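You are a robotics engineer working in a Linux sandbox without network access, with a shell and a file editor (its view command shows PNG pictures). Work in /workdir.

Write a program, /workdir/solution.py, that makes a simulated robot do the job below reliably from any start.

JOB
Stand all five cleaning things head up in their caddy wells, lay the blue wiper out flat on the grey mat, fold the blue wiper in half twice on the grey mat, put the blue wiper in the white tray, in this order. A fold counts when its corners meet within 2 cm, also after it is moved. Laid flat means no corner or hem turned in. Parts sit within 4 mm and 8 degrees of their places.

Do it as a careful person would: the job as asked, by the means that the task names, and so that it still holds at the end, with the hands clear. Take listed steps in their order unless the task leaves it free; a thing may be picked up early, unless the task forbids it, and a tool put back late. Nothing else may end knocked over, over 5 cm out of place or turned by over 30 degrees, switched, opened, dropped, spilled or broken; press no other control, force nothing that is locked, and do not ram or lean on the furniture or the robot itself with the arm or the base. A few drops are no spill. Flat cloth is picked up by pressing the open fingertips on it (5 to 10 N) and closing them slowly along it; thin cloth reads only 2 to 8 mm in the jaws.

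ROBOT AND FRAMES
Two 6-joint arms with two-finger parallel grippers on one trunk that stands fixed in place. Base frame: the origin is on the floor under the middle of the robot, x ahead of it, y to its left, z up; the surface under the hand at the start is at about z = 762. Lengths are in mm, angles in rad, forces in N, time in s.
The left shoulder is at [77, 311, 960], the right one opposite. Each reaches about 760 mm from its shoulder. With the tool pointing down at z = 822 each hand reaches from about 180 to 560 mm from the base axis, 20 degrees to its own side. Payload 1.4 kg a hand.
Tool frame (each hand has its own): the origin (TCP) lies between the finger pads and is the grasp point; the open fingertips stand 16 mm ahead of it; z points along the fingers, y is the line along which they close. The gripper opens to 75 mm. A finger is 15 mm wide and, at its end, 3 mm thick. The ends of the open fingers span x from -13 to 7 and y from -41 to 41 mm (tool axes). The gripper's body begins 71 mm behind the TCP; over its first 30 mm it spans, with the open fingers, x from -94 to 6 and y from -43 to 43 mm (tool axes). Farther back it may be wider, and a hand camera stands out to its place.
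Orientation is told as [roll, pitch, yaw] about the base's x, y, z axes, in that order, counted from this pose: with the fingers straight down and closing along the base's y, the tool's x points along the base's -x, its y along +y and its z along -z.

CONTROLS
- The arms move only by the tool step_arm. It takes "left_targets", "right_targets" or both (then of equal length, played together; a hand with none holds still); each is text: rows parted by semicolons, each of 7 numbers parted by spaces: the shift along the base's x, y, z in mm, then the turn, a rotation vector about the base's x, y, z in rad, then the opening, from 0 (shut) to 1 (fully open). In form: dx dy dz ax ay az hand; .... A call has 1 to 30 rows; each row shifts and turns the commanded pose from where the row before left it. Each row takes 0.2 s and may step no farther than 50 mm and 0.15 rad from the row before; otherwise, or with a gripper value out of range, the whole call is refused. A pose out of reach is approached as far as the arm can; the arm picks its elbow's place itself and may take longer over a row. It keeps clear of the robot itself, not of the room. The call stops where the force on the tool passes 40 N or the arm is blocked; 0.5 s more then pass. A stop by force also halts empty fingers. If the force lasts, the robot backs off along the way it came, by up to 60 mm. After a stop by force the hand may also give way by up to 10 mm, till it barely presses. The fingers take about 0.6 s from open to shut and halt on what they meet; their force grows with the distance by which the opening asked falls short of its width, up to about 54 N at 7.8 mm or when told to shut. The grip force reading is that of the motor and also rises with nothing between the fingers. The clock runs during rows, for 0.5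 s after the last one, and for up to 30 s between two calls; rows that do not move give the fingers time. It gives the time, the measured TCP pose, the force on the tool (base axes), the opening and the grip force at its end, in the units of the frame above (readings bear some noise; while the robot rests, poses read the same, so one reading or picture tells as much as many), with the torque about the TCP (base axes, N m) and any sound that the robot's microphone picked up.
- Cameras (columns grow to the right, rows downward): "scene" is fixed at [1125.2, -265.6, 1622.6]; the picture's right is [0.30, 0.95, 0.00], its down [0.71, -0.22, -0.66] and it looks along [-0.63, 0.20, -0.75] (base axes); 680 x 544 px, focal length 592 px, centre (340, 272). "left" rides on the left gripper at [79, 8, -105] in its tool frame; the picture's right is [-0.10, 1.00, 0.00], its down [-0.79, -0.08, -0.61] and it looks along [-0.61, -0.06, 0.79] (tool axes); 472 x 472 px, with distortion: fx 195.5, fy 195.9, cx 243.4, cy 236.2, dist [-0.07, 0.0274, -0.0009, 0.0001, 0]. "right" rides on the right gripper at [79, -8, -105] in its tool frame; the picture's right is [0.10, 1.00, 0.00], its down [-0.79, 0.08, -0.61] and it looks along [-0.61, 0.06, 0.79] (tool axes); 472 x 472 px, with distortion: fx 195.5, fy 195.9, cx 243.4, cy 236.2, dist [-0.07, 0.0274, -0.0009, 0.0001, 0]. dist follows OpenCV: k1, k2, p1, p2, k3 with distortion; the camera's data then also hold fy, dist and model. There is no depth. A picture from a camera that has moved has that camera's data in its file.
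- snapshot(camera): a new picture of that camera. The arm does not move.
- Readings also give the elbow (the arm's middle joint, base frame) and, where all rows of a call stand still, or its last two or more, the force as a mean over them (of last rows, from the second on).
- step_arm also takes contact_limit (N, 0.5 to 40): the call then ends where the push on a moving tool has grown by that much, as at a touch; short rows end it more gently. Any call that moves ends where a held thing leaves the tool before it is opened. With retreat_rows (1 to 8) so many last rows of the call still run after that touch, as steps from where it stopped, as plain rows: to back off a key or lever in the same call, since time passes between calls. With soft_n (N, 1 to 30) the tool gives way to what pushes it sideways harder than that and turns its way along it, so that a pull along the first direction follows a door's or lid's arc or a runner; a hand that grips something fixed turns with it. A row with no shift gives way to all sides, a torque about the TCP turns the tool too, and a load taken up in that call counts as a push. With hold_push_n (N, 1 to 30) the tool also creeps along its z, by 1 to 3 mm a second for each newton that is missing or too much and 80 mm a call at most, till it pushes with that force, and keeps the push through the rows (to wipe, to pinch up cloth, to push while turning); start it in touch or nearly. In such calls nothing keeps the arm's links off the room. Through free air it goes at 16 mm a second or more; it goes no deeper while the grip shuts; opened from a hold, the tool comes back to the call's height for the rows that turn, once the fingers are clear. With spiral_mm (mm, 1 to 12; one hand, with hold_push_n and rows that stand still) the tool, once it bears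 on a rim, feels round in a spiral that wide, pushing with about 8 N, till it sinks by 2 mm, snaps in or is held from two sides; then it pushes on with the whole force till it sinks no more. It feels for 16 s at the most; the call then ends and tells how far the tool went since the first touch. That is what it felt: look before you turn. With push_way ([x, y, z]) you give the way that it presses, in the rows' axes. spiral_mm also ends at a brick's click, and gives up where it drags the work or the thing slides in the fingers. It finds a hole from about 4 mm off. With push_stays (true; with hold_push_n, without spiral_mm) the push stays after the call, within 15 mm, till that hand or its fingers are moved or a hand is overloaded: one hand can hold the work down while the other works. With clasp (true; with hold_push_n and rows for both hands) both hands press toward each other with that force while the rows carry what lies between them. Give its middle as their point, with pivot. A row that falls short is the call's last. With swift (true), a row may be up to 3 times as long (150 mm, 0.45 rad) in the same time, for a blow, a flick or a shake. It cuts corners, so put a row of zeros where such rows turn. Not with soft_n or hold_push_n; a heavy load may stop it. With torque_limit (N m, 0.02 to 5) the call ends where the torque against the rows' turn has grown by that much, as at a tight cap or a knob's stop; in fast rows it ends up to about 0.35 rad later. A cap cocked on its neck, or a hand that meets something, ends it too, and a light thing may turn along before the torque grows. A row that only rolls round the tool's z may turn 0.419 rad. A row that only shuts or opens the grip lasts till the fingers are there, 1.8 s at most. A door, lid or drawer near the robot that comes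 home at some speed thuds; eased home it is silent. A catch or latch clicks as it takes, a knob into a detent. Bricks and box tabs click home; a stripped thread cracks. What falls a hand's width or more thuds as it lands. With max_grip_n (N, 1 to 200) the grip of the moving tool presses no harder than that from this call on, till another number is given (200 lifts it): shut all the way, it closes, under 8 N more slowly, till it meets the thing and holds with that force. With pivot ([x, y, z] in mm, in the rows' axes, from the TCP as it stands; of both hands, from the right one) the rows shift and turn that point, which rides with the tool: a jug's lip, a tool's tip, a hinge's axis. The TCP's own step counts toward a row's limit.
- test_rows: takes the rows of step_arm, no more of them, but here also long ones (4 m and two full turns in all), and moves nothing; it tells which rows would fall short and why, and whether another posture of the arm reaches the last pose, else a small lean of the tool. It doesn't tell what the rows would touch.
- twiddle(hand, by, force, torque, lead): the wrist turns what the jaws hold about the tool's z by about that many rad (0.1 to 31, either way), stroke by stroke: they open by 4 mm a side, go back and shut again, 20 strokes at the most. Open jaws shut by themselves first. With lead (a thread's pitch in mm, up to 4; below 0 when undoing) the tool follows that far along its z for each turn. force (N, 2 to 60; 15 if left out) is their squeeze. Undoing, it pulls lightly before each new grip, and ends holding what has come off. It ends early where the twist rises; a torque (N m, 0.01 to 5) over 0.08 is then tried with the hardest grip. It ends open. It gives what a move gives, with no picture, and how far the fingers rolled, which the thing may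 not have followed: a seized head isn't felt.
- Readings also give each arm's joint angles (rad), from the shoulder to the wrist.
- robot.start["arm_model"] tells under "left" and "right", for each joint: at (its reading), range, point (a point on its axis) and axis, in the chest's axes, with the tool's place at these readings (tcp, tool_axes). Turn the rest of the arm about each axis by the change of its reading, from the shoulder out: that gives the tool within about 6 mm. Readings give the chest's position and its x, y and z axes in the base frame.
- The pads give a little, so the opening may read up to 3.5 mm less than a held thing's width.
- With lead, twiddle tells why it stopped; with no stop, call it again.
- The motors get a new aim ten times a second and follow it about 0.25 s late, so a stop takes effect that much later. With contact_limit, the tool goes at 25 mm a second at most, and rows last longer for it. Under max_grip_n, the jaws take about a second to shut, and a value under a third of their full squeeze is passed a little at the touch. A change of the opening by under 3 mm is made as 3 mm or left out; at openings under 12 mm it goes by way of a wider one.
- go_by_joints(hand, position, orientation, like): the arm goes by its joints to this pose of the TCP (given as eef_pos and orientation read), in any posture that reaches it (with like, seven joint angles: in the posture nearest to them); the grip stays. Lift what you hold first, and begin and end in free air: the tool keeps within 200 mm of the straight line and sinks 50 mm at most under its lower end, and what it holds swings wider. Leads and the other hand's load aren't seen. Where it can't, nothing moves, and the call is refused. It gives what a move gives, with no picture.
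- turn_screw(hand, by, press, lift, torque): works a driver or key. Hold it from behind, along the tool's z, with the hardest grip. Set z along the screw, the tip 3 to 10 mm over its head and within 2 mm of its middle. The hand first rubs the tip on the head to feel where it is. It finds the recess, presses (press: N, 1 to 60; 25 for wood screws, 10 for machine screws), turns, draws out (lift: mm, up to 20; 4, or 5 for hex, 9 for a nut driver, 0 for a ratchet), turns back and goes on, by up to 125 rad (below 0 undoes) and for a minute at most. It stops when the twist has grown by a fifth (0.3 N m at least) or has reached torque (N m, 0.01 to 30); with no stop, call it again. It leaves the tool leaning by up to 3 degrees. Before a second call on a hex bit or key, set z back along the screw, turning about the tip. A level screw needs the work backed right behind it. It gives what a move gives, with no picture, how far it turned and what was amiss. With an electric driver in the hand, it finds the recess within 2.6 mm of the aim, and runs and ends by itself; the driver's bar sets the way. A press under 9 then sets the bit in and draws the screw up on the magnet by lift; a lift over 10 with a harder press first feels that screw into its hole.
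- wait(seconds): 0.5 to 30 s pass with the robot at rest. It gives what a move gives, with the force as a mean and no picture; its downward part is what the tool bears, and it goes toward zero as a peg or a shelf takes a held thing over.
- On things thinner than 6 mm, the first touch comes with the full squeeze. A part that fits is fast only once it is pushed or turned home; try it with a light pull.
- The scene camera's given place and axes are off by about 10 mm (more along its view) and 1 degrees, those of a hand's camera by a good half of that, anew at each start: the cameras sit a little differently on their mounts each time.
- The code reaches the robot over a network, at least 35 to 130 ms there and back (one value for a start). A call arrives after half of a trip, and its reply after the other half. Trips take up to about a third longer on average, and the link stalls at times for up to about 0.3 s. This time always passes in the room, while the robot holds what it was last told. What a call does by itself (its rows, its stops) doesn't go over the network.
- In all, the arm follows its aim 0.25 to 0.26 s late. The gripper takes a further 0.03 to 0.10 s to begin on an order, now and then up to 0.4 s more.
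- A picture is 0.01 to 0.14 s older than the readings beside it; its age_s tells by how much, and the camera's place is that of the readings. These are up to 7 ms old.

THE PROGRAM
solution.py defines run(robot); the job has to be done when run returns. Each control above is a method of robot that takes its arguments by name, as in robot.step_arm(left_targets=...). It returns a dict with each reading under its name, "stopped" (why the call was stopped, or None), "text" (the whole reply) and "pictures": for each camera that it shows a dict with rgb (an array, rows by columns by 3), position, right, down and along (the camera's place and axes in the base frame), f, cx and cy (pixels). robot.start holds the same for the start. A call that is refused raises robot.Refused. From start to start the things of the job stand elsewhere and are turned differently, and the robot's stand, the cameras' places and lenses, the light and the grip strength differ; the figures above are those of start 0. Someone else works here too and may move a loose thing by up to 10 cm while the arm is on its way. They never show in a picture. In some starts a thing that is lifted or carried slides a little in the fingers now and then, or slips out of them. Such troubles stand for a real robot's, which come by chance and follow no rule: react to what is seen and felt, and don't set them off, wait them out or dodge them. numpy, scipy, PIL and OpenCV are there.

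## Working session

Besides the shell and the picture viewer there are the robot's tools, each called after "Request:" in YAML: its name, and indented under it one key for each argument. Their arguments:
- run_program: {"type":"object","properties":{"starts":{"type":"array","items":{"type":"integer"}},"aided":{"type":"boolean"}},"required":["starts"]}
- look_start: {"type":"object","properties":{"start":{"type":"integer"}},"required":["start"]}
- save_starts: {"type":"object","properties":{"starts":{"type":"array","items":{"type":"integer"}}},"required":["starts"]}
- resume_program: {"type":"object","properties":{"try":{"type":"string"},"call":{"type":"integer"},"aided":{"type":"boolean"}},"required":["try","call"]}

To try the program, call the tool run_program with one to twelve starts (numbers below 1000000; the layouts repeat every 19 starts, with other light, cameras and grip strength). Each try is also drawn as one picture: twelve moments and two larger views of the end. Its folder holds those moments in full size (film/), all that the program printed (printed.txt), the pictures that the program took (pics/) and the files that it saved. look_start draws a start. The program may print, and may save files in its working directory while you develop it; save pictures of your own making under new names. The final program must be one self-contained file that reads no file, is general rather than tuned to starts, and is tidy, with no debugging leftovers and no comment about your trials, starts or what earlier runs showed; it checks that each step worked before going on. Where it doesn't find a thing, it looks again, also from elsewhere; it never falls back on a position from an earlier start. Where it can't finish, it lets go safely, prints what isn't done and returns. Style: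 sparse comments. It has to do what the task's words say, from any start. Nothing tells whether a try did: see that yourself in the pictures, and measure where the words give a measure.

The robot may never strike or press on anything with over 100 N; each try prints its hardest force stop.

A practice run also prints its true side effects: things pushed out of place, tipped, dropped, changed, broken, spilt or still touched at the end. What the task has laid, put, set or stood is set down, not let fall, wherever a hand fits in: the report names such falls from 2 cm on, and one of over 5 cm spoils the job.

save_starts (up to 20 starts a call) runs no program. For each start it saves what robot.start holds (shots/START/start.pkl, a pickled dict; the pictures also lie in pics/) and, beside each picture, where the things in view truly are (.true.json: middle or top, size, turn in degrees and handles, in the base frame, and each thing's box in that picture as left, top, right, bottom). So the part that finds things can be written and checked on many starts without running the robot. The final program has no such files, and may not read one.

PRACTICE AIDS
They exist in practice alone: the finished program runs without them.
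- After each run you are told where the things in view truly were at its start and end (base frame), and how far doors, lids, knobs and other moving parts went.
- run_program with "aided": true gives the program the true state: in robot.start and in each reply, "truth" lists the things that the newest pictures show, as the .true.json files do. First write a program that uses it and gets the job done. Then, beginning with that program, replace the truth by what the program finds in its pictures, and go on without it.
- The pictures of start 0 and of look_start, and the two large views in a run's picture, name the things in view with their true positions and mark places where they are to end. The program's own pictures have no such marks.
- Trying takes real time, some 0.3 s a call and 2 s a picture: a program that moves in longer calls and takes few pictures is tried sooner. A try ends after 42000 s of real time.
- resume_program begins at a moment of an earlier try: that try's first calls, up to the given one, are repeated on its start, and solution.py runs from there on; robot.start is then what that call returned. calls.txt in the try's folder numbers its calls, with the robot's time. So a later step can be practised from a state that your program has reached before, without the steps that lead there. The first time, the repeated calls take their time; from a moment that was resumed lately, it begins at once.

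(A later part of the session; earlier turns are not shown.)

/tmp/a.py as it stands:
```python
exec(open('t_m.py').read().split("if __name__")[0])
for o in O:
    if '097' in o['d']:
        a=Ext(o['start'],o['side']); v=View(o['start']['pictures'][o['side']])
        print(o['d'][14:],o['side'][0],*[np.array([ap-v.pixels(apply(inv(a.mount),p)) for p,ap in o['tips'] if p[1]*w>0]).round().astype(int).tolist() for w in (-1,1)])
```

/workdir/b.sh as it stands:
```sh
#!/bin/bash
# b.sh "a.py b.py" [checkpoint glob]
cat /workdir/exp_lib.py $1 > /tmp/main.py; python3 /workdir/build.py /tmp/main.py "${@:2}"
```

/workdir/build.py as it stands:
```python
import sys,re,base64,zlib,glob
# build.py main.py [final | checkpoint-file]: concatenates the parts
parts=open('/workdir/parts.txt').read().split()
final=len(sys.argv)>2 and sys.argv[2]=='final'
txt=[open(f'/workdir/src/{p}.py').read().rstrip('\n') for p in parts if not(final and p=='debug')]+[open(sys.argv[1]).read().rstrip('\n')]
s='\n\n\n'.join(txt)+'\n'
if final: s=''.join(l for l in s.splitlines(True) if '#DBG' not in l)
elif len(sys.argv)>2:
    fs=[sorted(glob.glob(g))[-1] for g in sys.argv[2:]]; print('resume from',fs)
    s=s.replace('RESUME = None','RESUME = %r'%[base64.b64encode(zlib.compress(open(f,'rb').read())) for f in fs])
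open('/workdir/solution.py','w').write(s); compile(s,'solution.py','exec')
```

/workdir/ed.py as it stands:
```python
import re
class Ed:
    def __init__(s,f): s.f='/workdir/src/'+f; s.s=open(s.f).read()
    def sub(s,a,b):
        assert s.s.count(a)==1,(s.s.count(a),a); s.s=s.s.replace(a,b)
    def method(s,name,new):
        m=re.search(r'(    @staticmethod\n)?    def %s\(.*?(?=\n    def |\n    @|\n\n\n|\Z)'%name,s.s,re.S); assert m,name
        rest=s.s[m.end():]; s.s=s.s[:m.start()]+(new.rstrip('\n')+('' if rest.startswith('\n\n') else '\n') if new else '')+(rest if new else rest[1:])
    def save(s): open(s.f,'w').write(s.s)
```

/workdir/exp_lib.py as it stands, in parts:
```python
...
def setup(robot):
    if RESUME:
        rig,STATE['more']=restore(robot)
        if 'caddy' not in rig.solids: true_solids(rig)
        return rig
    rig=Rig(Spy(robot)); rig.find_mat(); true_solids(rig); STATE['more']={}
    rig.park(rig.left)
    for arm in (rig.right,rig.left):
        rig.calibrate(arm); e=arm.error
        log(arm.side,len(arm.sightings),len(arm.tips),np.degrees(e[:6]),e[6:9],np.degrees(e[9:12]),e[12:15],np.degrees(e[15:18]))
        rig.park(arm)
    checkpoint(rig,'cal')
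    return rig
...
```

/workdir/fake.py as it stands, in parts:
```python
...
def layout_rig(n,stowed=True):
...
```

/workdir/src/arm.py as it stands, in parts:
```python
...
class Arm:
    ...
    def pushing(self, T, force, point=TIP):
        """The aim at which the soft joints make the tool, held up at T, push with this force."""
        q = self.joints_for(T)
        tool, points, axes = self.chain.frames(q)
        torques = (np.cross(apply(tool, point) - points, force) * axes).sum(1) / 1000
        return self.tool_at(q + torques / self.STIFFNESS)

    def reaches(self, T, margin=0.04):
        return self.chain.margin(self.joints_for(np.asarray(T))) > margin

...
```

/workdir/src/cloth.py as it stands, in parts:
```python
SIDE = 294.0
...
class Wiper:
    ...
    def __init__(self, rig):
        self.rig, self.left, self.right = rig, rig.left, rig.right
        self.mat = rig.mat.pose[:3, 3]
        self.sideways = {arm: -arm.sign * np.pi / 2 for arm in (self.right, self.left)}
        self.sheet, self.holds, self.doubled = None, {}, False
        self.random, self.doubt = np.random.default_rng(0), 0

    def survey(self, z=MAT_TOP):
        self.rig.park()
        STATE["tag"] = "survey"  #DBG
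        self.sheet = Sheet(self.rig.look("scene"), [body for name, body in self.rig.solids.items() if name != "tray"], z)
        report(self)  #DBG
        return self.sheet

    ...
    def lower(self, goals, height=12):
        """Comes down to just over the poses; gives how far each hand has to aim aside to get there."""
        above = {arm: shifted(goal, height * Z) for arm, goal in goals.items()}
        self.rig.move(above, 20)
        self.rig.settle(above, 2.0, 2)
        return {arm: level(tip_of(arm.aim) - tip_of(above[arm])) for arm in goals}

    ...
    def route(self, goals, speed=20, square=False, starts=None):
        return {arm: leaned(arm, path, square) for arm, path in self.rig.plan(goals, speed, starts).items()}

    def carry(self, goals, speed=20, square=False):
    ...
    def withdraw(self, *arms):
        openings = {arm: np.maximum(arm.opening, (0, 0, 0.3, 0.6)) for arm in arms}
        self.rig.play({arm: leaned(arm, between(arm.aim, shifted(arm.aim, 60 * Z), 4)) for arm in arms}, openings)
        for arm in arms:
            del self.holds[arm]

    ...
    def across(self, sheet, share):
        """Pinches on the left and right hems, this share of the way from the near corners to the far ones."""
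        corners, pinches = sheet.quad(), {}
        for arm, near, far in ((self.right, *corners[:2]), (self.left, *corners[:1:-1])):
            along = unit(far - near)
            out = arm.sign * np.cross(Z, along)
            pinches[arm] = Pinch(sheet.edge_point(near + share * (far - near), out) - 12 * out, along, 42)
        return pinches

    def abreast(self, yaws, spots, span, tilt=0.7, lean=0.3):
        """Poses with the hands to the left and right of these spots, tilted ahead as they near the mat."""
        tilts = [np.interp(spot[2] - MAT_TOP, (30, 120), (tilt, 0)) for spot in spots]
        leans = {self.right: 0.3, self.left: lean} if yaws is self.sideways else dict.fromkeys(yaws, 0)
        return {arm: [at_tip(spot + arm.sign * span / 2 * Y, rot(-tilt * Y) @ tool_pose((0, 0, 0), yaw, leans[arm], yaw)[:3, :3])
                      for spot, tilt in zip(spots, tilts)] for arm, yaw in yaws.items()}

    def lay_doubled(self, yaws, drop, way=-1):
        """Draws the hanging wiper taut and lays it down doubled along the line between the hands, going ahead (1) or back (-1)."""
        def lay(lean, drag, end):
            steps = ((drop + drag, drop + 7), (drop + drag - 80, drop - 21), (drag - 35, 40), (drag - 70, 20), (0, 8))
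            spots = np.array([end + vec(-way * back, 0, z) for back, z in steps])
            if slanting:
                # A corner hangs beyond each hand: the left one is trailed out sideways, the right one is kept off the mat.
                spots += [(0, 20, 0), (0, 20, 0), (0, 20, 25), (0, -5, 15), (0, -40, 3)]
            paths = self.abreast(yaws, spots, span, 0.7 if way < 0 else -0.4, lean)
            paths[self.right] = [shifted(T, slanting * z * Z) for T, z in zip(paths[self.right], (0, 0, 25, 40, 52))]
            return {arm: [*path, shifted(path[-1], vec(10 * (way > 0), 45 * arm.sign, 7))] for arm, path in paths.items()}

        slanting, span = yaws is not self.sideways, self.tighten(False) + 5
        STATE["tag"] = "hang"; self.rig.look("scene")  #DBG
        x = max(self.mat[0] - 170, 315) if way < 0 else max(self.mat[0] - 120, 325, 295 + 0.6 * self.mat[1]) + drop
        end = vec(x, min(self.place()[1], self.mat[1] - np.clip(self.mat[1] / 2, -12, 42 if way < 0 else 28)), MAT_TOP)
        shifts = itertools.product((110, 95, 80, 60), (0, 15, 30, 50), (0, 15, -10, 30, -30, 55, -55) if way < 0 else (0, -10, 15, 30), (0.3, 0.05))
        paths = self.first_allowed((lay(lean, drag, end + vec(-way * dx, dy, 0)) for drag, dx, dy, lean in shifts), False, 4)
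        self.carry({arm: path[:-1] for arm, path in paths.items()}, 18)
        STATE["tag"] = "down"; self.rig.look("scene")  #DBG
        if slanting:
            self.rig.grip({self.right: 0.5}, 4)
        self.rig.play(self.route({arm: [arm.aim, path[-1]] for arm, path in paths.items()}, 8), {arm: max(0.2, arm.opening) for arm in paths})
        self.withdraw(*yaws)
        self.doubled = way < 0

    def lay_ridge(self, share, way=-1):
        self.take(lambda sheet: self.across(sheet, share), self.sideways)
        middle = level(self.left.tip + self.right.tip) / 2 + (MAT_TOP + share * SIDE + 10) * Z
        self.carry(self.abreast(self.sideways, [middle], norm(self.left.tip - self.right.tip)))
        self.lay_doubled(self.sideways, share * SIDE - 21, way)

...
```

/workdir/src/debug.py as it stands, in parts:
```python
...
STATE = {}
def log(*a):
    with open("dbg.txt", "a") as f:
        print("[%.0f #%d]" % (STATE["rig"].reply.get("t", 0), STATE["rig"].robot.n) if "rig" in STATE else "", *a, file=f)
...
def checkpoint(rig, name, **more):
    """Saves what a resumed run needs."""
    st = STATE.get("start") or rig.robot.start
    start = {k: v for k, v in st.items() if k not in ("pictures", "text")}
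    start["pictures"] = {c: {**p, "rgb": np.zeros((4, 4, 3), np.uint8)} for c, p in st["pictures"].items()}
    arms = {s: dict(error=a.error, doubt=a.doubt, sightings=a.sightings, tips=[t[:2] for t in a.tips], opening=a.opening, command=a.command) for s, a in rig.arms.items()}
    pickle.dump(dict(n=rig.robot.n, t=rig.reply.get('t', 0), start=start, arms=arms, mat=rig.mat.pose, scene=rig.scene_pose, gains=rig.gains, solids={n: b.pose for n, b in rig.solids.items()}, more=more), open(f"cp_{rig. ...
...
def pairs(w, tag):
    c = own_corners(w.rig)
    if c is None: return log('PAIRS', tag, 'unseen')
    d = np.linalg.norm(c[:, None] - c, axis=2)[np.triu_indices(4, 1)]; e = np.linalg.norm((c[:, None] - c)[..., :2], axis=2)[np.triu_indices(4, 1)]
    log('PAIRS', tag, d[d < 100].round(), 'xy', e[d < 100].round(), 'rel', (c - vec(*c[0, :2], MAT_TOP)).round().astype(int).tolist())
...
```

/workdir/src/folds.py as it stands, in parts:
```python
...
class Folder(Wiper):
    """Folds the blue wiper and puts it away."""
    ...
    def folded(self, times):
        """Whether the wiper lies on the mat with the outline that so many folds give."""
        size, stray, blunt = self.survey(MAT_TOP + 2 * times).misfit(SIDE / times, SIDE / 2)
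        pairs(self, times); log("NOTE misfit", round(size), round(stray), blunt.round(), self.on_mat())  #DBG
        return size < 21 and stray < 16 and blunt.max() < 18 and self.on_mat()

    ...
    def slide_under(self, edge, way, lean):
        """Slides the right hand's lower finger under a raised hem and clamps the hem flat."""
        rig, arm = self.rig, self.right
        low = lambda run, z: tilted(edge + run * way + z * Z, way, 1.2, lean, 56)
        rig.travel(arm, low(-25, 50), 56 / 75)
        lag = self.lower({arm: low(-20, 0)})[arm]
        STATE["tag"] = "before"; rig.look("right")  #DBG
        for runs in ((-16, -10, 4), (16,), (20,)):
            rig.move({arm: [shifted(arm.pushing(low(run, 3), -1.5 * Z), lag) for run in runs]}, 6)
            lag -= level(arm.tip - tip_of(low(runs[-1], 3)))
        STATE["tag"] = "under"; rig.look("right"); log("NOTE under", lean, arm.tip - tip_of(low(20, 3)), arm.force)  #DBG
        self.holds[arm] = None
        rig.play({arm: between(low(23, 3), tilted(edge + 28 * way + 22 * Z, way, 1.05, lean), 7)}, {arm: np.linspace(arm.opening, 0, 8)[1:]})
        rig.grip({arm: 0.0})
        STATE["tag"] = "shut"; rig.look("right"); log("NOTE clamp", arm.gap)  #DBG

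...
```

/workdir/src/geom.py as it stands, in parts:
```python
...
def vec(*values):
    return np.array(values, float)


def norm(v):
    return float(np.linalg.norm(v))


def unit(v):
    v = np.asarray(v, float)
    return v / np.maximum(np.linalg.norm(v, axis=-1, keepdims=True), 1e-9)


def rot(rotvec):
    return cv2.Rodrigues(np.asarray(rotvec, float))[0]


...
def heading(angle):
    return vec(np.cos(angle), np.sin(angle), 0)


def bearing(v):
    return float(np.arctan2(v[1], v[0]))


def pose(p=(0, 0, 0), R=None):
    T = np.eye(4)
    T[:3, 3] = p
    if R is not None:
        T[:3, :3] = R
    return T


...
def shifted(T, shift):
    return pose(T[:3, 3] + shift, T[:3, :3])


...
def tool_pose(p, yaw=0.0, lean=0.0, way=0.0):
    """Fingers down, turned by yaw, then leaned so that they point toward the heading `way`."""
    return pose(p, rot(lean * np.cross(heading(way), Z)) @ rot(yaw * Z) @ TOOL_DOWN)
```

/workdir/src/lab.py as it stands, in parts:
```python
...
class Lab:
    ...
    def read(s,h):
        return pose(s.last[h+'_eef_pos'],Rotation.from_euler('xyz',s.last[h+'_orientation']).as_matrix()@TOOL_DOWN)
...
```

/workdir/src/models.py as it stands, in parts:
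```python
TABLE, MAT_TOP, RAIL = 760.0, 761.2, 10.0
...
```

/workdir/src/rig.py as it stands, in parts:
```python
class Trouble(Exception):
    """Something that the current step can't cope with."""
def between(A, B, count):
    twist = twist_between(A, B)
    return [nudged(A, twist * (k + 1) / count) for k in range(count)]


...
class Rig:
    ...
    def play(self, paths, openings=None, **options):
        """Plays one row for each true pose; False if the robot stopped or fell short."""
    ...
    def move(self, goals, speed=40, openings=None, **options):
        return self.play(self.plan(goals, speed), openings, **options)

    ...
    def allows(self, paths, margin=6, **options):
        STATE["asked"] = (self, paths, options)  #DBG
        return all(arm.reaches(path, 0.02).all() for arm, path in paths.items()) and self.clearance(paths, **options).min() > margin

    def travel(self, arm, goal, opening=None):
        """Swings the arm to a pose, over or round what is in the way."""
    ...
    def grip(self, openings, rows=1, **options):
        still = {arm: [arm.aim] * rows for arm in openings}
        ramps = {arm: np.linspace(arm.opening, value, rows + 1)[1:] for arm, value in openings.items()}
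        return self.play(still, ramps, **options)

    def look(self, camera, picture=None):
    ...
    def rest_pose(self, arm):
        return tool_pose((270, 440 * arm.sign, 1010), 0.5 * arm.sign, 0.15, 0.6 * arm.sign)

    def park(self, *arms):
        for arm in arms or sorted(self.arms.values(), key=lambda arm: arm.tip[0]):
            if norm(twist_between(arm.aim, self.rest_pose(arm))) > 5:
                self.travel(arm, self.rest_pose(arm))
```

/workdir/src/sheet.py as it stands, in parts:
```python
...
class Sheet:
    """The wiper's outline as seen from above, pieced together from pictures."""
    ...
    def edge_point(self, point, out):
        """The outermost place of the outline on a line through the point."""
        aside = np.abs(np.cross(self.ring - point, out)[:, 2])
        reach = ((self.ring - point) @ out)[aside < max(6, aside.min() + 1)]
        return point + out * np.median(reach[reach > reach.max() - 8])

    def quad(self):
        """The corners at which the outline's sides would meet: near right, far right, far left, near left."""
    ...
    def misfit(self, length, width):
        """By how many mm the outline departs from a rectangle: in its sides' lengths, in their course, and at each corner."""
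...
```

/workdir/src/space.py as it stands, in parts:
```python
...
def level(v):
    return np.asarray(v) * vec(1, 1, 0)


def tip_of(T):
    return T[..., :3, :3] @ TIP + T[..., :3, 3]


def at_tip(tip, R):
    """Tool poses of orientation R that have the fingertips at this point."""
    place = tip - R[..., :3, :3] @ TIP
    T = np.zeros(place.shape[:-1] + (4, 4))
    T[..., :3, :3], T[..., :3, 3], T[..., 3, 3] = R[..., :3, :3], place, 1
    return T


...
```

```bash
cd /workdir && cp -r src old/src_098 && sed -i "s/if 'caddy' not in rig.solids: true_solids/if 'tray' not in rig.solids: true_solids/" exp_lib.py && cat > e1.py <<'E'
from ed import Ed
e=Ed('cloth.py')
e.sub('''        shifts = itertools.product((110, 95, 80, 60), (0, 15, 30, 50)''','''        end = STATE.get("end", end)  #DBG
        shifts = itertools.product((110, 95, 80, 60), (0, 15, 30, 50)''')
e.save()
E
PYTHONPATH=. python3 e1.py; cat > exp_r.py <<'E'
def blade(tip, ahead, way, pitch, roll=0.0, gap=0.0):
    z = ahead*np.cos(pitch) - Z*np.sin(pitch); up = ahead*np.sin(pitch) + Z*np.cos(pitch)
    x = way*np.cos(roll) - up*np.sin(roll)
    T = at_tip(tip, np.column_stack([x, np.cross(z, x), z]))
    return shifted(T, gap/2*T[:3,1]*np.sign(T[2,1]))
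def snap(rig,tag,*cams):
    STATE['tag']=tag
    for c in cams: rig.look(c)
ARC=((15,40,.33,25),(50,85,.2,60),(105,105,.12,95),(170,95,.12,125),(220,60,.2,145),(250,25,.3,160))
def under(F,entry,ahead,way,depth=75,gap=56):
    rig,arm=F.rig,F.right
    pitch=next(p for p in (.35,.4,.45,.5,.55,.6) if arm.reaches(blade(entry-20*ahead,ahead,way,p,0,gap),.04))
    low=lambda run,z: blade(entry+run*ahead+z*Z,ahead,way,np.interp(run,(-20,50),(pitch,.35)),0,gap)
    rig.travel(arm,blade(entry-20*ahead+50*Z,ahead,way,pitch+.05,0,gap),gap/75)
    lag=F.lower({arm:low(-18,0)})[arm]
    snap(rig,'before','right')
    for runs in ((-14,-8,4,15),(25,35,45),np.linspace(55,depth,3)):
        rig.move({arm:[shifted(arm.pushing(low(run,3),-1.5*Z),lag) for run in runs]},6)
        miss=arm.tip-tip_of(low(runs[-1],3)); lag-=level(miss)
        snap(rig,'under','right','scene'); log('NOTE under',pitch,miss,arm.force)
    F.holds[arm]=None
    rig.play({arm:between(shifted(low(depth,3),lag),shifted(blade(entry+(depth+3)*ahead+22*Z,ahead,way,.42),lag),7)},{arm:np.linspace(arm.opening,0,8)[1:]})
    rig.grip({arm:0.0}); snap(rig,'shut','right'); log('NOTE clamp',arm.gap)
def main(rig):
    F=Folder(rig); arm=rig.right; st=STATE['more'].get('st',0)
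    F.survey()
    if st<1:
        STATE['end']=vec(452,20,MAT_TOP); F.lay_ridge(.5,-1); F.folded(1); checkpoint(rig,'half',st=1)
    if st<2:
        nr,fr,fl,nl=F.sheet.quad(); ahead=unit(fr-nr); way=np.cross(Z,ahead); log('quad',nr,fr,fl,nl)
        entry=F.sheet.edge_point(nr+22*way,-ahead)
        under(F,entry,ahead,way)
        s=(norm(nl-nr)-44)/250
        for part in (ARC[:2],ARC[2:4],ARC[4:]):
            rig.move({arm:[blade(entry+78*ahead+r*s*way+z*Z,ahead,way,p,np.radians(ro)) for r,z,p,ro in part]},15)
            snap(rig,'arc','scene','right')
        rig.play({arm:between(arm.aim,shifted(arm.aim,35*way+8*Z-15*ahead),6)},{arm:.16}); snap(rig,'opened','right')
        F.withdraw(arm); F.folded(2); checkpoint(rig,'quarter',st=2)
E
./b.sh exp_r.py runs/057_start3/cp_0138_flat.pkl runs/057_start8/cp_0147_flat.pkl
```

```text
resume from ['runs/057_start3/cp_0138_flat.pkl', 'runs/057_start8/cp_0147_flat.pkl']
```

Request:
resume_program:
  try: "057_start3"
  call: 138
  aided: true

```text
start 3: the program ran to its end; ended at 316 s after 58 calls; force stops 0; side effects: none; picture: runs/099_start3/film.png
truly, at the start (base frame, mm): cleaning caddy middle [514.0, 508.0, 778.0], turned 103.0 degrees; alcohol dispenser middle [524.0, 282.0, 806.0], turned -141.0 degrees; swab tube middle [414.0, 513.0, 803.0], turned -1.0 degrees; flux pen middle [347.0, 408.0, 767.0], turned 15.0 degrees; board brush middle [293.0, 379.0, 776.0], turned 3.0 degrees; cleaning gel bottle middle [409.0, 344.0, 804.0], turned 85.0 degrees; blue wiper middle [289.0, -260.0, 779.0], its own corners [[230.0, -208.0, 761.0], [260.0, -343.0, 761.0], [331.0, -325.0, 774.0], [337.0, -153.0, 761.0]], 27% lying open; grey mat top [405.0, 50.0, 762.0], turned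 -90.0 degrees; wiper tray top [628.0, -277.0, 764.0], turned -88.0 degrees
truly, at the end (base frame, mm): cleaning caddy middle [514.0, 508.0, 778.0], turned 103.0 degrees; alcohol dispenser middle [524.0, 282.0, 806.0], turned -141.0 degrees; swab tube middle [414.0, 513.0, 803.0], turned -1.0 degrees; flux pen middle [347.0, 408.0, 767.0], turned 15.0 degrees; board brush middle [293.0, 379.0, 776.0], turned 3.0 degrees; cleaning gel bottle middle [409.0, 344.0, 804.0], turned 85.0 degrees; blue wiper middle [518.0, 70.0, 765.0], its own corners [[583.0, 141.0, 763.0], [582.0, 146.0, 764.0], [600.0, 131.0, 762.0], [523.0, 68.0, 765.0]], 28% lying open; grey mat top [405.0, 50.0, 762.0], turned -90.0 degrees; wiper tray top [628.0, -277.0, 764.0], turned -88.0 degrees
```

Request:
resume_program:
  try: "057_start8"
  call: 147
  aided: true

```text
start 8: the program ran to its end; ended at 330 s after 58 calls; force stops 0; side effects: none; picture: runs/100_start8/film.png
truly, at the start (base frame, mm): cleaning caddy middle [611.0, 398.0, 778.0], turned -58.0 degrees; alcohol dispenser middle [416.0, 303.0, 806.0], turned -81.0 degrees; swab tube middle [417.0, 563.0, 803.0], turned -175.0 degrees; flux pen middle [265.0, 374.0, 767.0], turned 3.0 degrees; board brush middle [339.0, 380.0, 776.0], turned 4.0 degrees; cleaning gel bottle middle [345.0, 492.0, 804.0], turned 33.0 degrees; blue wiper middle [346.0, -326.0, 778.0], its own corners [[289.0, -260.0, 761.0], [323.0, -385.0, 763.0], [345.0, -394.0, 788.0], [391.0, -211.0, 761.0]], 28% lying open; grey mat top [455.0, 50.0, 762.0], turned -90.0 degrees; wiper tray top [631.0, -288.0, 764.0], turned -89.0 degrees
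truly, at the end (base frame, mm): cleaning caddy middle [611.0, 398.0, 778.0], turned -58.0 degrees; alcohol dispenser middle [416.0, 303.0, 806.0], turned -81.0 degrees; swab tube middle [417.0, 563.0, 803.0], turned -175.0 degrees; flux pen middle [265.0, 374.0, 767.0], turned 3.0 degrees; board brush middle [339.0, 380.0, 776.0], turned 4.0 degrees; cleaning gel bottle middle [345.0, 492.0, 804.0], turned 33.0 degrees; blue wiper middle [527.0, 81.0, 768.0], its own corners [[559.0, 112.0, 764.0], [578.0, 159.0, 763.0], [579.0, 159.0, 763.0], [535.0, 101.0, 764.0]], 26% lying open; grey mat top [455.0, 50.0, 762.0], turned -90.0 degrees; wiper tray top [631.0, -288.0, 764.0], turned -89.0 degrees
```

```bash
cd /workdir; ls -ld --time-style=full-iso runs/099_*/solution.py runs/10*_*/solution.py runs/099_*/log.pkl runs/10*_*/log.pkl; for d in runs/099_* runs/100_*; do grep -v "pressed\|lifted\|register" $d/dbg.txt | cut -c1-200; done
```

```text
-rw-r--r-- 1 agent agent 101456 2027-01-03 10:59:46.324385709 +0000 runs/099_start3/log.pkl
-rw-r--r-- 1 agent agent 184992 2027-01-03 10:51:46.403233213 +0000 runs/099_start3/solution.py
-rw-r--r-- 1 agent agent  99733 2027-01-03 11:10:23.065011208 +0000 runs/100_start8/log.pkl
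-rw-r--r-- 1 agent agent 184992 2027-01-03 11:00:11.209966056 +0000 runs/100_start8/solution.py
[230 #141] SURVEY open 0.99 area 0.98 misfit [10.  3.  7.  2.  1.  2.] quad [284. 294. 294. 288.] D [290. 410. 291. 292. 414. 291.] z [2. 2. 2. 2.] top 769.0
[239 #145] refined [array([ 0.1, -0.3,  0. ]), array([-0.1,  0.2,  0. ])]
[254 #158] span 276 [ 1.3 -2.8 -0.2] [1.6 3.4 0.2]
[275 #167] SURVEY open 0.5 area 0.51 misfit [146.   1.   4.   3.   2.   6.] quad [296. 149. 291. 148.] D [  3. 288. 290. 291. 293.   9.] z [2. 3. 4. 2.] top 772.0
[275 #167] PAIRS 1 [3. 9.] xy [3. 9.] rel [[0, 0, 2], [0, 3, 3], [-2, -288, 4], [-11, -290, 2]]
[275 #167] NOTE misfit 3 1 [4. 3. 2. 6.] False
[275 #167] quad [ 434.3 -131.8  761.2] [ 582.9 -132.1  761.2] [587.3 159.4 761.2] [439.3 164.6 761.2]
[284 #173] NOTE under 0.45 [-7.3  0.7 -4.3] [-4.4 -0.6  4.5]
[286 #176] NOTE under 0.45 [ 2.1 -0.2 -4.8] [-4.7 -0.5  4.1]
[288 #179] NOTE under 0.45 [-0.9 -0.2 -5.2] [-3.4 -1.2  2.9]
[291 #182] NOTE clamp 2.2
[316 #196] SURVEY open 0.28 area 0.26 misfit [149.   3.   4.   4.  11.   7.] quad [147. 145. 146. 161.] D [  5.  20.  95.  24.  98. 100.] z [2. 3. 1. 4.] top 780.0
[316 #196] PAIRS 2 [  5.  20.  95.  24.  98. 100.] xy [ 5. 20. 94. 23. 98. 99.] rel [[0, 0, 2], [-1, 5, 3], [17, -10, 1], [-61, -72, 4]]
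[316 #196] NOTE misfit 14 3 [ 4.  4. 11.  7.] False
[243 #150] SURVEY open 0.98 area 0.99 misfit [7. 4. 1. 1. 2. 4.] quad [290. 287. 292. 293.] D [293. 413. 290. 293. 415. 295.] z [2. 2. 2. 2.] top 770.0
[252 #154] refined [array([-0. , -0.6,  0. ]), array([0., 0., 0.])]
[260 #159] stopped stopped in row 6 (right hand): the held thing left the tool; the commanded pose is now the measured one []
[268 #167] span 273 [-1.8 -2.9 -0.8] [-0.6  2.  -0.9]
[289 #176] SURVEY open 0.5 area 0.50 misfit [150.   2.   4.   2.   2.   2.] quad [293. 146. 291. 144.] D [292. 291.   1.   2. 293. 292.] z [2. 2. 2. 2.] top 771.0
[289 #176] PAIRS 1 [1. 2.] xy [1. 2.] rel [[0, 0, 2], [4, 292, 2], [6, 291, 2], [-1, -1, 2]]
[289 #176] NOTE misfit 3 2 [4. 2. 2. 2.] True
[289 #176] quad [ 439.3 -130.   761.2] [ 585.7 -130.   761.2] [589.1 161.1 761.2] [444.8 163.2 761.2]
[298 #182] NOTE under 0.4 [-6.3  3.5  1.4] [-3.2 -0.5  4.1]
[300 #185] NOTE under 0.4 [0.9 1.5 1.6] [-2.4 -0.4  4.4]
[302 #188] NOTE under 0.4 [1.3 0.7 1.3] [-3.2 -0.7  3.4]
[306 #191] NOTE clamp 2.5
[330 #205] SURVEY open 0.26 area 0.25 misfit [167.   8.   3.  15.   2.   3.] quad [127. 160. 151. 141.] D [51. 51. 26.  1. 72. 73.] z [3. 2. 2. 3.] top 791.0
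[330 #205] PAIRS 2 [51. 51. 26.  1. 72. 73.] xy [51. 51. 26.  1. 72. 73.] rel [[0, 0, 3], [20, 47, 2], [21, 47, 2], [-24, -11, 3]]
[330 #205] NOTE misfit 20 8 [ 3. 15.  2.  3.] True
```

```bash
cd /workdir && W=380 python3 cv.py 6 240 099_3:168-196 100_8:177-205
```

```text
(no output)
```

View /workdir/v/a.png

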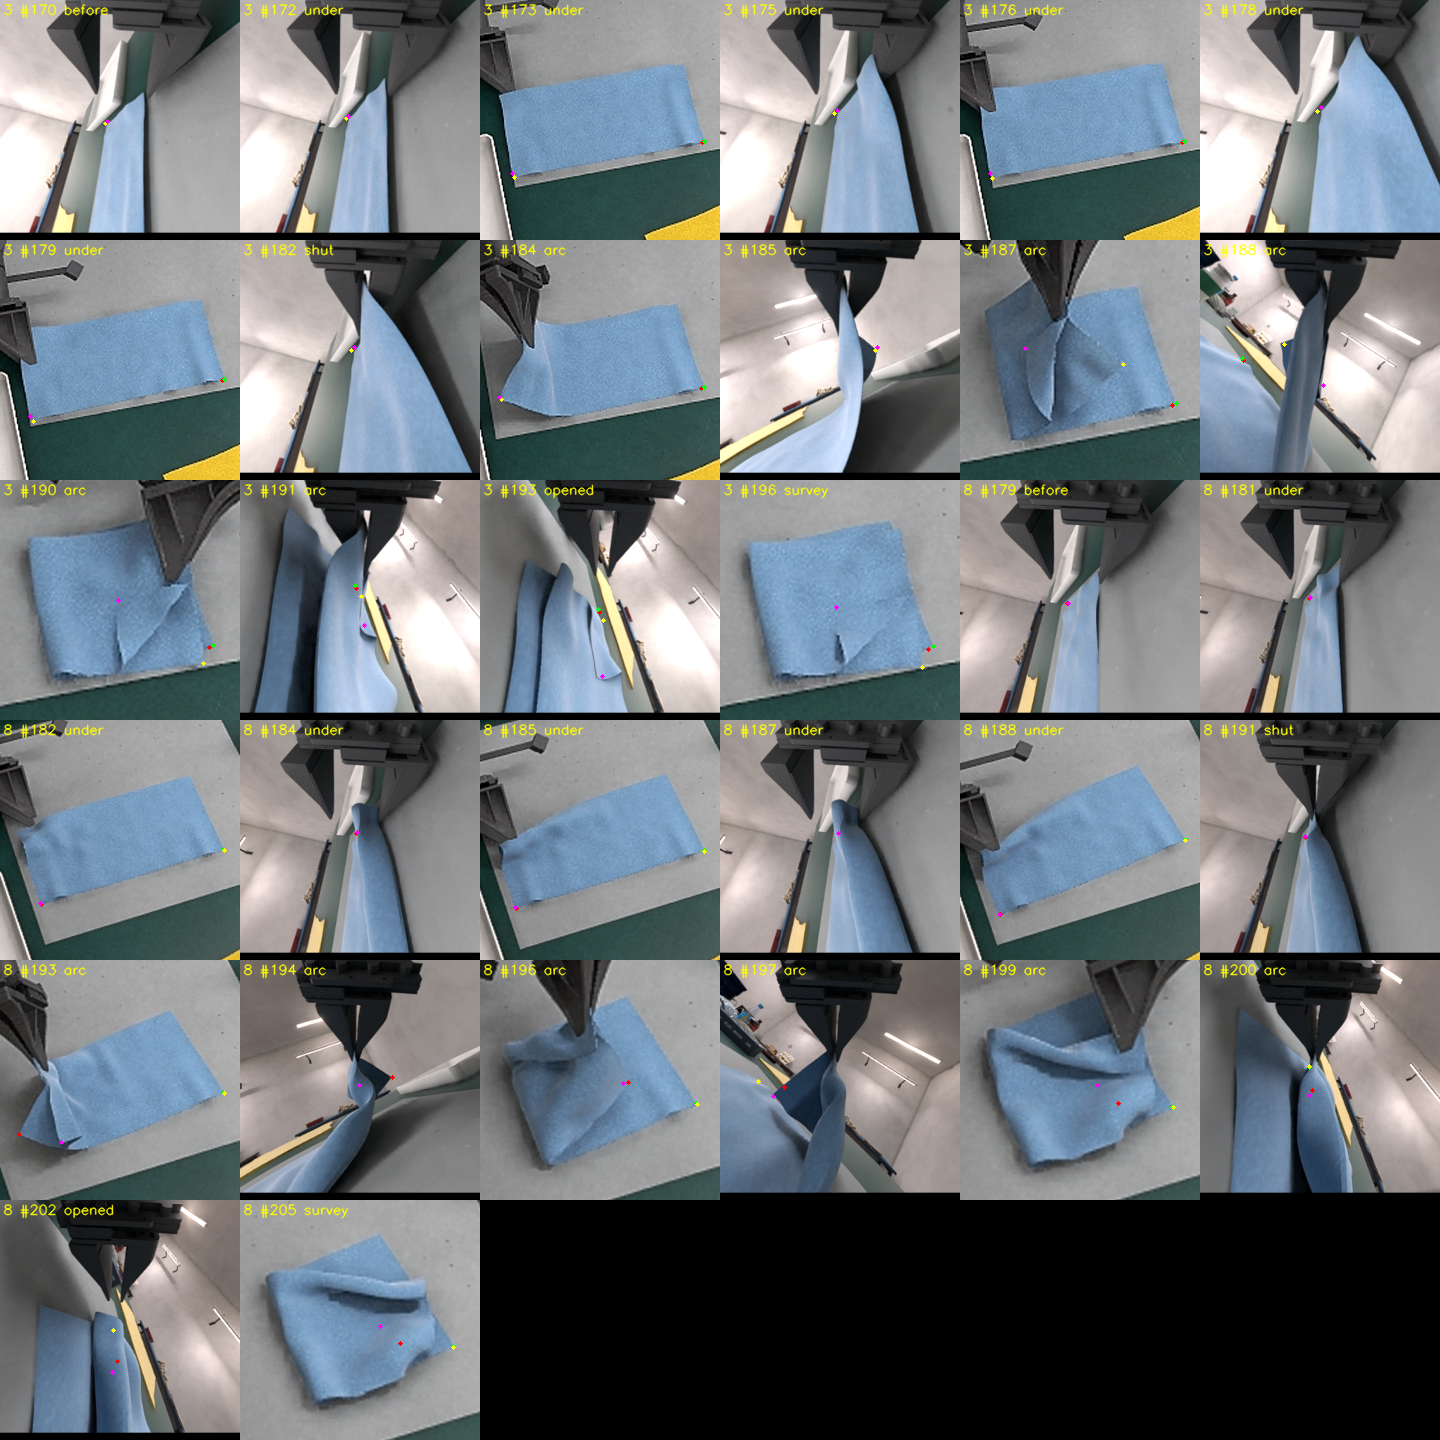

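```bash
cd /workdir
cat > k3.py <<'E'
exec(open('fake.py').read())
def trace(*a): pass
def blade(tip, course, pitch, gap=0.0, flip=0*X):
    T = at_tip(tip, rot(flip) @ tool_pose((0,0,0), course-np.pi/2, np.pi/2-pitch, course)[:3,:3])
    return shifted(T, gap/2*T[:3,1])
if __name__=='__main__':
  for n in range(19):
    rig=layout_rig(n); F=Folder(rig); m=F.mat; arm=rig.right
    for a in rig.arms.values(): a.command=rig.rest_pose(a)
    out=[]
    for x in (350,370,390,410):
        for dy in (-30,0):
            f=vec(x,m[1]+dy-147,MAT_TOP)
            ent=''.join('#' if rig.allows({arm:[blade(f+50*Y+d*heading(c),c,.6,50) for d in (-25,25)]},3,gap=50) else '.' for c in (.4,.6,.8))
            cl=''.join('#' if rig.allows({arm:[blade(f+60*Y+80*X,c,.42,50)]},3,gap=50) else '.' for c in (1.2,1.05,.9))
            fl=''.join('#' if rig.allows({arm:[blade(f+y*Y+80*X+z*Z,1.1,.42,0,-a*X) for y,z in ((234,22),(290,55))]},3,gap=25) else '.' for a in (.8,1.1,1.4,1.7))
            p=f+147*Y+122*X
            tr=''.join('#' if rig.allows({arm:[blade(p+d*Y,c,pt,56) for d,pt in ((-25,.5),(80,.4))]},3,gap=56) else '.' for c in (1.57,1.4,1.2))
            out.append(' '.join((ent,cl,fl,tr)))
    print('%2d %3d %4d'%(n,*m[:2]),' | '.join(out))
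E
python3 k3.py
```

```text
 0 455  -50 ... .## ###. ### | ... ### ##.. ### | ### ..# ##.. ### | ### .## ##.. ### | ### ... ##.. ### | ### ... ##.. ### | ### ... ##.. ### | ### ... #... ###
 1 455 -100 ... ### ###. ### | ... ### ###. ### | ### ### ###. ### | ### ### ###. ### | ### ..# ###. ### | ### ### ##.. ### | ### ... ###. ### | ### ### ##.. ###
 2 405  -50 ... ..# ###. ### | ... .## ##.. ### | ### ... ##.. ### | ### ... ##.. ### | ### ... ##.. ### | ### ... ##.. ### | ### ... ##.. ### | ### ... #... ###
 3 405   50 ... ### #... ### | ... ### #... ### | ### .## #... ### | ### ### #... ### | ### ..# #... ### | ### ### .... ### | ### ... #... ### | ### #.# .... ###
 4 505   50 ... ### #... ### | ... ### #... ### | ### ### #... ### | ### ### #... ### | ### ### #... ### | ### ### .... ### | ### .## #... ### | ### ### .... ###
 5 505    0 ... ### ##.. ### | ... ### #... ### | ### ### ##.. ### | ### ### #... ### | ### ### #... ### | ### ### #... ### | ### ..# #... ### | ### .## #... ###
 6 405    0 ... ... ##.. ### | ... ### #... ### | ### ... ##.. ### | ### ### #... ### | ### ... #... ### | ### #.. #... ### | ##. ... #... ### | ### #.. #... ###
 7 405  100 ... .## #... ### | ... ### .... ### | ### ..# .... ### | ### ### .... ### | ### ... .... ### | ### ..# .... .## | ### ... .... .## | ### ... .... .##
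 8 455   50 ... ### #... ### | ... ### #... ### | ### ### #... ### | ### ### #... ### | ### .## #... ### | ### ### .... ### | ### ... #... ### | ### ### .... ###
 9 455  100 ... ### #... ### | ... ### .... ### | ### .## .... ### | ### ### .... ### | ### ... .... ### | ### ### .... .## | ### ... .... .## | ### ### .... .##
10 455    0 ... ### ##.. ### | ... ### #... ### | ### ..# ##.. ### | ### ### #... ### | ### ... #... ### | ### ### #... ### | ### ... #... ### | ### ##. #... ###
11 405    0 ... ### ##.. ### | ... ### #... ### | ### ### ##.. ### | ### ### #... ### | ### ..# #... ### | ### ### #... ### | ### ... #... ### | ### ### #... ###
12 405   50 ... ... #... ### | ... ### #... ### | ### ... #... ### | ### #.. #... ### | ### ... #... ### | ### ... .... ### | ### ... #... ### | ### ... .... ###
13 505    0 ... ### ##.. ### | ... ### #... ### | ### ### ##.. ### | ### ### #... ### | ### ### #... ### | ### ### #... ### | ### ### #... ### | ### ### #... ###
14 405   50 ... ... #... ### | ... #.# #... ### | ### ... #... ### | ### #.. #... ### | ### ... #... ### | ### #.. .... ### | ### ... #... ### | ### #.. .... ###
15 455   50 ... ### #... ### | ... ### #... ### | ### ### #... ### | ### ### #... ### | ### ### #... ### | ### ### .... ### | ### .## #... ### | ### ### .... ###
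16 505 -100 ... ### ###. ### | ... ### ###. ### | ### ### ###. ### | ### ### ###. ### | ### ### ###. ### | ### ### ##.. ### | ### ..# ###. ### | ### .## ##.. ###
17 405  -50 ... ... ###. ### | ... ### ##.. ### | ### ... ##.. ### | ### ... ##.. ### | ### ... ##.. ### | ### ... ##.. ### | ### ... ##.. ### | ### ... #... ###
18 455 -100 ... ### ###. ### | ... ### ###. ### | ### .## ###. ### | ### ### ###. ### | ### ..# ###. ### | ### .## ##.. ### | ### ... ###. ### | ### ... ##.. ###
```

```bash
cd /workdir && cat > exp_r.py <<'E'
def blade(tip, course, pitch, gap=0.0, flip=0*X):
    T = at_tip(tip, rot(flip) @ tool_pose((0,0,0), course-np.pi/2, np.pi/2-pitch, course)[:3,:3])
    return shifted(T, gap/2*T[:3,1])
def snap(rig,tag,*cams):
    STATE['tag']=tag
    for c in cams: rig.look(c)
def slide(F,f,ahead,way,legs,gap=50):
    """legs: lists of (ahead, way, z, course, pitch)"""
    rig,arm=F.rig,F.right; b=bearing(ahead)
    P=lambda a,w,z,c,p,g=gap: blade(f+a*ahead+w*way+z*Z,b+c,p,g)
    first=P(*legs[0][0])
    rig.travel(arm,shifted(first,50*Z),gap/75)
    lag=F.lower({arm:first})[arm]
    for leg in legs:
        rig.move({arm:[shifted(arm.pushing(P(*s),-2.0*Z*(s[2]<4)),lag) for s in leg]},6)
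        miss=arm.tip-tip_of(P(*leg[-1])); lag-=level(miss)*(len(leg)>1)
        snap(rig,'under','right'); log('NOTE under',miss,arm.force)
    snap(rig,'under','scene')
    F.holds[arm]=None; a,w,z,c,p=legs[-1][-1]
    rig.play({arm:between(arm.aim,P(a,w,z+20,c,p+.05,0),7)},{arm:np.linspace(arm.opening,0,8)[1:]})
    rig.grip({arm:0.0}); snap(rig,'shut','right'); log('NOTE clamp',arm.gap)
def main(rig):
    F=Folder(rig); arm=rig.right; st=STATE['more'].get('st',0)
    F.survey()
    if st<1:
        STATE['end']=vec(390,20,MAT_TOP); F.lay_ridge(.5,-1); F.folded(1); checkpoint(rig,'half',st=1)
    if st<2:
        nr,fr,fl,nl=F.sheet.quad(); ahead=unit(fr-nr); way=np.cross(Z,ahead); log('quad',nr,fr,fl,nl)
        slide(F,nr,ahead,way,[[(-20,28,1,.6,.6)],[(-10,34,1,.6,.6),(18,50,1,.6,.6)],[(40,46,3,.8,.5),(62,42,6,1.0,.45)],[(72,48,10,1.1,.42),(82,58,14,1.1,.42)]])
        L=norm(nl-nr); b=bearing(ahead)
        P=lambda w,z,a: blade(nr+82*ahead+w*way+z*Z,b+1.1,.47,0,-a*ahead)
        for part in ([(80,50,.4),(115,65,.8)],[(160,68,1.05)],[(L-90,52,1.1),(L-62,25,1.1)]):
            F.carry({arm:[P(*s) for s in part]},15); snap(rig,'arc','scene'); log('z axis',arm.pose[:3,2]*10)
        snap(rig,'arc','right')
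        rig.grip({arm:.17},2)
        for part in ([(L-30,25,1.1)],[(L+15,30,1.1)]):
            rig.play(F.route({arm:[P(*s) for s in part]},8)); snap(rig,'opened','scene','right')
        F.withdraw(arm); F.folded(2); checkpoint(rig,'quarter',st=2)
E
./b.sh exp_r.py runs/099_start3/cp_*half.pkl runs/100_start8/cp_*half.pkl
cat > l.sh <<'E'
#!/bin/bash
# l.sh NNN... : short logs
for n in "$@"; do for d in runs/${n}_*; do echo "== $d"; grep -v "pressed\|lifted\|register\|SURVEY\|refined" $d/dbg.txt | cut -c1-${W:-170}; done; done; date
E
chmod +x l.sh
```

```text
resume from ['runs/099_start3/cp_0167_half.pkl', 'runs/100_start8/cp_0176_half.pkl']
```

Request:
resume_program:
  try: "100_start8"
  call: 176
  aided: true

```text
start 8: the program ran to its end; ended at 331 s after 32 calls; force stops 2, the hardest at 43 N; side effects: none; picture: runs/101_start8/film.png
truly, at the start (base frame, mm): cleaning caddy middle [611.0, 398.0, 778.0], turned -58.0 degrees; alcohol dispenser middle [416.0, 303.0, 806.0], turned -81.0 degrees; swab tube middle [417.0, 563.0, 803.0], turned -175.0 degrees; flux pen middle [265.0, 374.0, 767.0], turned 3.0 degrees; board brush middle [339.0, 380.0, 776.0], turned 4.0 degrees; cleaning gel bottle middle [345.0, 492.0, 804.0], turned 33.0 degrees; blue wiper middle [346.0, -326.0, 778.0], its own corners [[289.0, -260.0, 761.0], [323.0, -385.0, 763.0], [345.0, -394.0, 788.0], [391.0, -211.0, 761.0]], 28% lying open; grey mat top [455.0, 50.0, 762.0], turned -90.0 degrees; wiper tray top [631.0, -288.0, 764.0], turned -89.0 degrees
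truly, at the end (base frame, mm): cleaning caddy middle [611.0, 398.0, 778.0], turned -58.0 degrees; alcohol dispenser middle [416.0, 303.0, 806.0], turned -81.0 degrees; swab tube middle [417.0, 563.0, 803.0], turned -175.0 degrees; flux pen middle [265.0, 374.0, 767.0], turned 3.0 degrees; board brush middle [339.0, 380.0, 776.0], turned 4.0 degrees; cleaning gel bottle middle [345.0, 492.0, 804.0], turned 33.0 degrees; blue wiper middle [538.0, 124.0, 767.0], its own corners [[644.0, 191.0, 764.0], [571.0, 175.0, 763.0], [573.0, 175.0, 763.0], [637.0, 200.0, 763.0]], 33% lying open; grey mat top [455.0, 50.0, 762.0], turned -90.0 degrees; wiper tray top [714.0, -306.0, 764.0], turned -110.0 degrees
```

```bash
cd /workdir && ./l.sh 101; W=380 python3 cv.py 5 280 101_8:178-230
```

```text
== runs/101_start8
[289 #177] quad [ 438.5 -130.   761.2] [ 584.9 -130.   761.2] [588.8 161.2 761.2] [444.  164.6 761.2]
[296 #181] NOTE under [-2.2  0.9  2.7] [-5.9 -5.2  9.4]
[298 #182] stopped stopped in row 6 (right hand): the force on the tool passed its limit at 43 N (the readings are from after the stop); the commanded pose is now the mea
[298 #183] NOTE under [-25.2 -14.4   6.2] [-0.4 -1.   0.3]
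[300 #184] stopped stopped in row 6 (right hand): the force on the tool passed its limit at 40 N (the readings are from after the stop); the commanded pose is now the mea
[300 #185] NOTE under [-45.9  -4.8  -1.9] [ 0.9 -0.1  0.7]
[306 #187] NOTE under [70.  17.4  2.3] [-2.9 -0.1  0. ]
[310 #191] NOTE clamp 2.3
[314 #193] z axis [ 4.1  2.3 -8.8]
[316 #195] z axis [ 4.   0.1 -9.1]
[318 #197] z axis [ 5.1  0.5 -8.6]
[331 #208] PAIRS 2 [75. 73. 11.  2. 71. 69.] xy [75. 73. 11.  2. 71. 69.] rel [[0, 0, 3], [-73, -15, 2], [-71, -15, 2], [-7, 9, 2]]
[331 #208] NOTE misfit 59 22 [35.  1.  8.  2.] True
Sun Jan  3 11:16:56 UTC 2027
```

View /workdir/v/a.png

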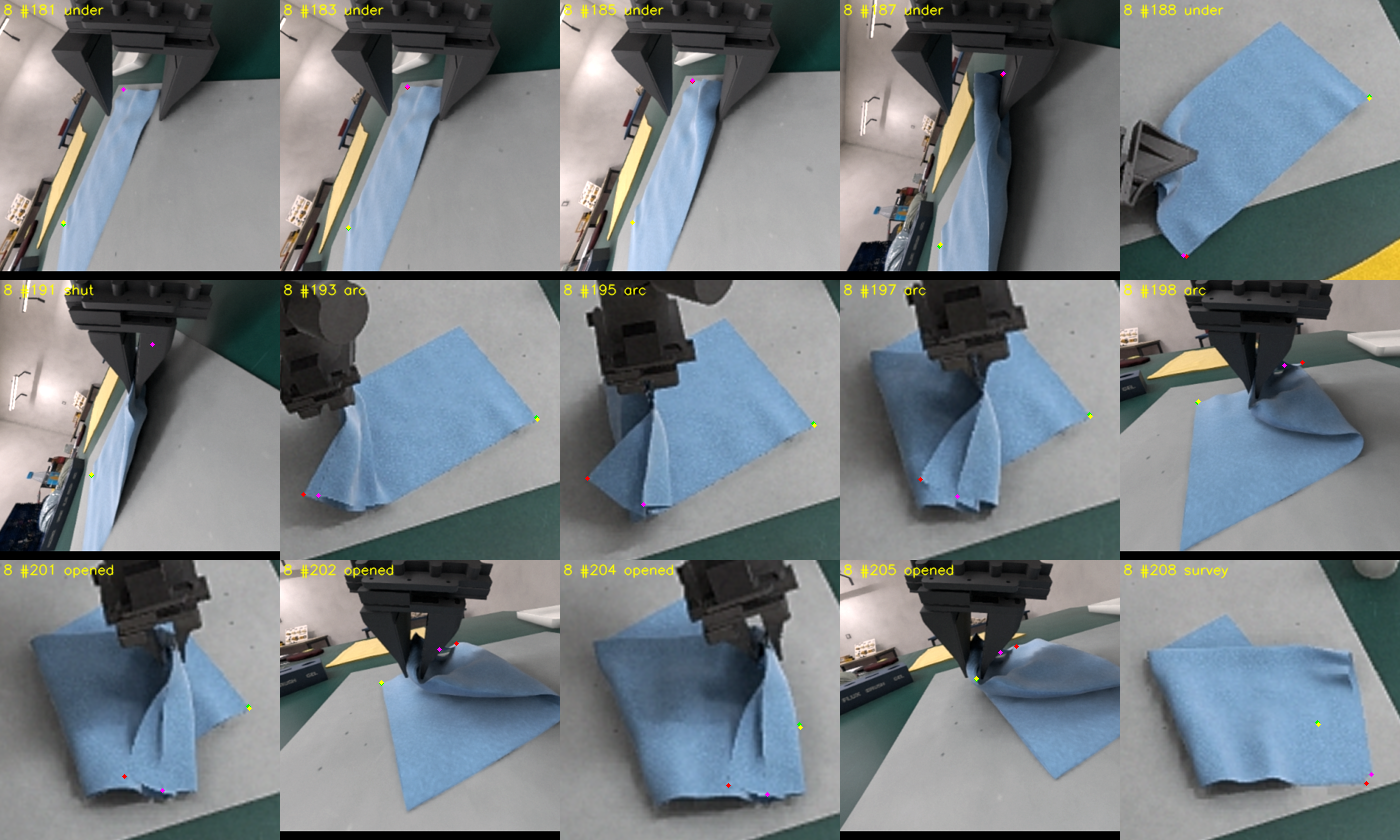

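```bash
cd /workdir
cat > e1.py <<'E'
from ed import Ed
e=Ed('cloth.py')
e.sub('''tool_pose((0, 0, 0), yaw, leans[arm], yaw)''','''tool_pose((0, 0, 0), yaw, leans[arm], -arm.sign * np.pi / 2)''')
e.sub('''        if slanting:
            self.rig.grip({self.right: 0.5}, 4)''','''        if STATE.get("keep"): return  #DBG
        if slanting:
            self.rig.grip({self.right: 0.5}, 4)''')
e.sub('''{arm: -arm.sign * np.pi / 2 for arm in (self.right, self.left)}''','''dict.fromkeys((self.right, self.left), -np.pi / 2)''')
e.sub('''out) - 12 * out, along, 42)''','''out) - (16 - 4 * arm.sign) * out, along, 42)''')
e.save()
E
PYTHONPATH=. python3 e1.py; cat > exp_r.py <<'E'
def blade(tip, course, pitch, gap=0.0, flip=0*X):
    T = at_tip(tip, rot(flip) @ tool_pose((0,0,0), course-np.pi/2, np.pi/2-pitch, course)[:3,:3])
    return shifted(T, gap/2*T[:3,1])
def snap(rig,tag,*cams):
    STATE['tag']=tag
    for c in cams: rig.look(c)
def slide(F,f,ahead,way,legs,gap=40):
    """legs: lists of (ahead, way, z, course, pitch)"""
    rig,arm=F.rig,F.right; b=bearing(ahead)
    P=lambda a,w,z,c,p,g=gap: blade(f+a*ahead+w*way+z*Z,b+c,p,g)
    for leg in legs:
        if not rig.move({arm:[P(*s) for s in leg]},7): raise Trouble('stopped')
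        miss=arm.tip-tip_of(P(*leg[-1]))
        snap(rig,'under','right'); log('NOTE under',miss,arm.force)
    snap(rig,'under','scene')
    F.holds[arm]=None; a,w,z,c,p=legs[-1][-1]
    rig.play({arm:between(arm.aim,P(a,w,z+15,c,p+.05,0),7)},{arm:np.linspace(arm.opening,0,8)[1:]})
    rig.grip({arm:0.0}); snap(rig,'shut','right'); log('NOTE clamp',arm.gap)
def main(rig):
    F=Folder(rig); arm=rig.right; st=STATE['more'].get('st',0); left=rig.left
    if st<1:
        F.survey()
        STATE['end']=vec(405,20,MAT_TOP); STATE['keep']=1; F.lay_ridge(.5,-1)
        tip=vec(*tip_of(arm.aim)[:2],MAT_TOP+8)
        rig.play(F.route({left:shifted(left.aim,vec(0,45,7))},8),{left:.2}); F.withdraw(left); rig.park(left)
        snap(rig,'down','right')
        rig.move({arm:blade(tip,.35,.6)},10)
        rig.play({arm:between(arm.aim,blade(tip+4*X-2*Z,.45,.55,40),6)},{arm:np.linspace(0,40/75,7)[1:]})
        snap(rig,'opened','right'); checkpoint(rig,'half',st=1)
    if st<2:
        F.sheet=Sheet(rig.look('scene')); pairs(F,1); log(F.sheet.misfit(SIDE,SIDE/2))
        nr,fr,fl,nl=F.sheet.quad(); way=unit(fl-fr); ahead=np.cross(way,Z); log('quad',nr,fr,fl,nl,'tip',arm.tip-20*arm.pose[:3,1])
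        slide(F,nr,ahead,way,[[(40,26,6,.65,.48)],[(62,38,8,1.0,.44)],[(72,46,10,1.1,.42),(82,58,14,1.1,.42)]])
        L=norm(fl-fr); b=bearing(ahead)
        P=lambda w,z,a: blade(nr+82*ahead+w*way+z*Z,b+1.1,.47,0,-a*ahead)
        for part in ([(80,50,.4),(115,65,.8)],[(160,68,1.05)],[(L-90,52,1.1),(L-62,25,1.1)]):
            F.carry({arm:[P(*s) for s in part]},15); snap(rig,'arc','scene'); log('z axis',arm.pose[:3,2]*10)
        snap(rig,'arc','right')
        rig.grip({arm:.17},2)
        for part in ([(L-30,25,1.1)],[(L+15,30,1.1)]):
            rig.play(F.route({arm:[P(*s) for s in part]},8)); snap(rig,'opened','scene','right')
        F.withdraw(arm); F.folded(2); checkpoint(rig,'quarter',st=2)
E
./b.sh exp_r.py runs/057_start3/cp_0138_flat.pkl runs/057_start8/cp_0147_flat.pkl
```

```text
resume from ['runs/057_start3/cp_0138_flat.pkl', 'runs/057_start8/cp_0147_flat.pkl']
```

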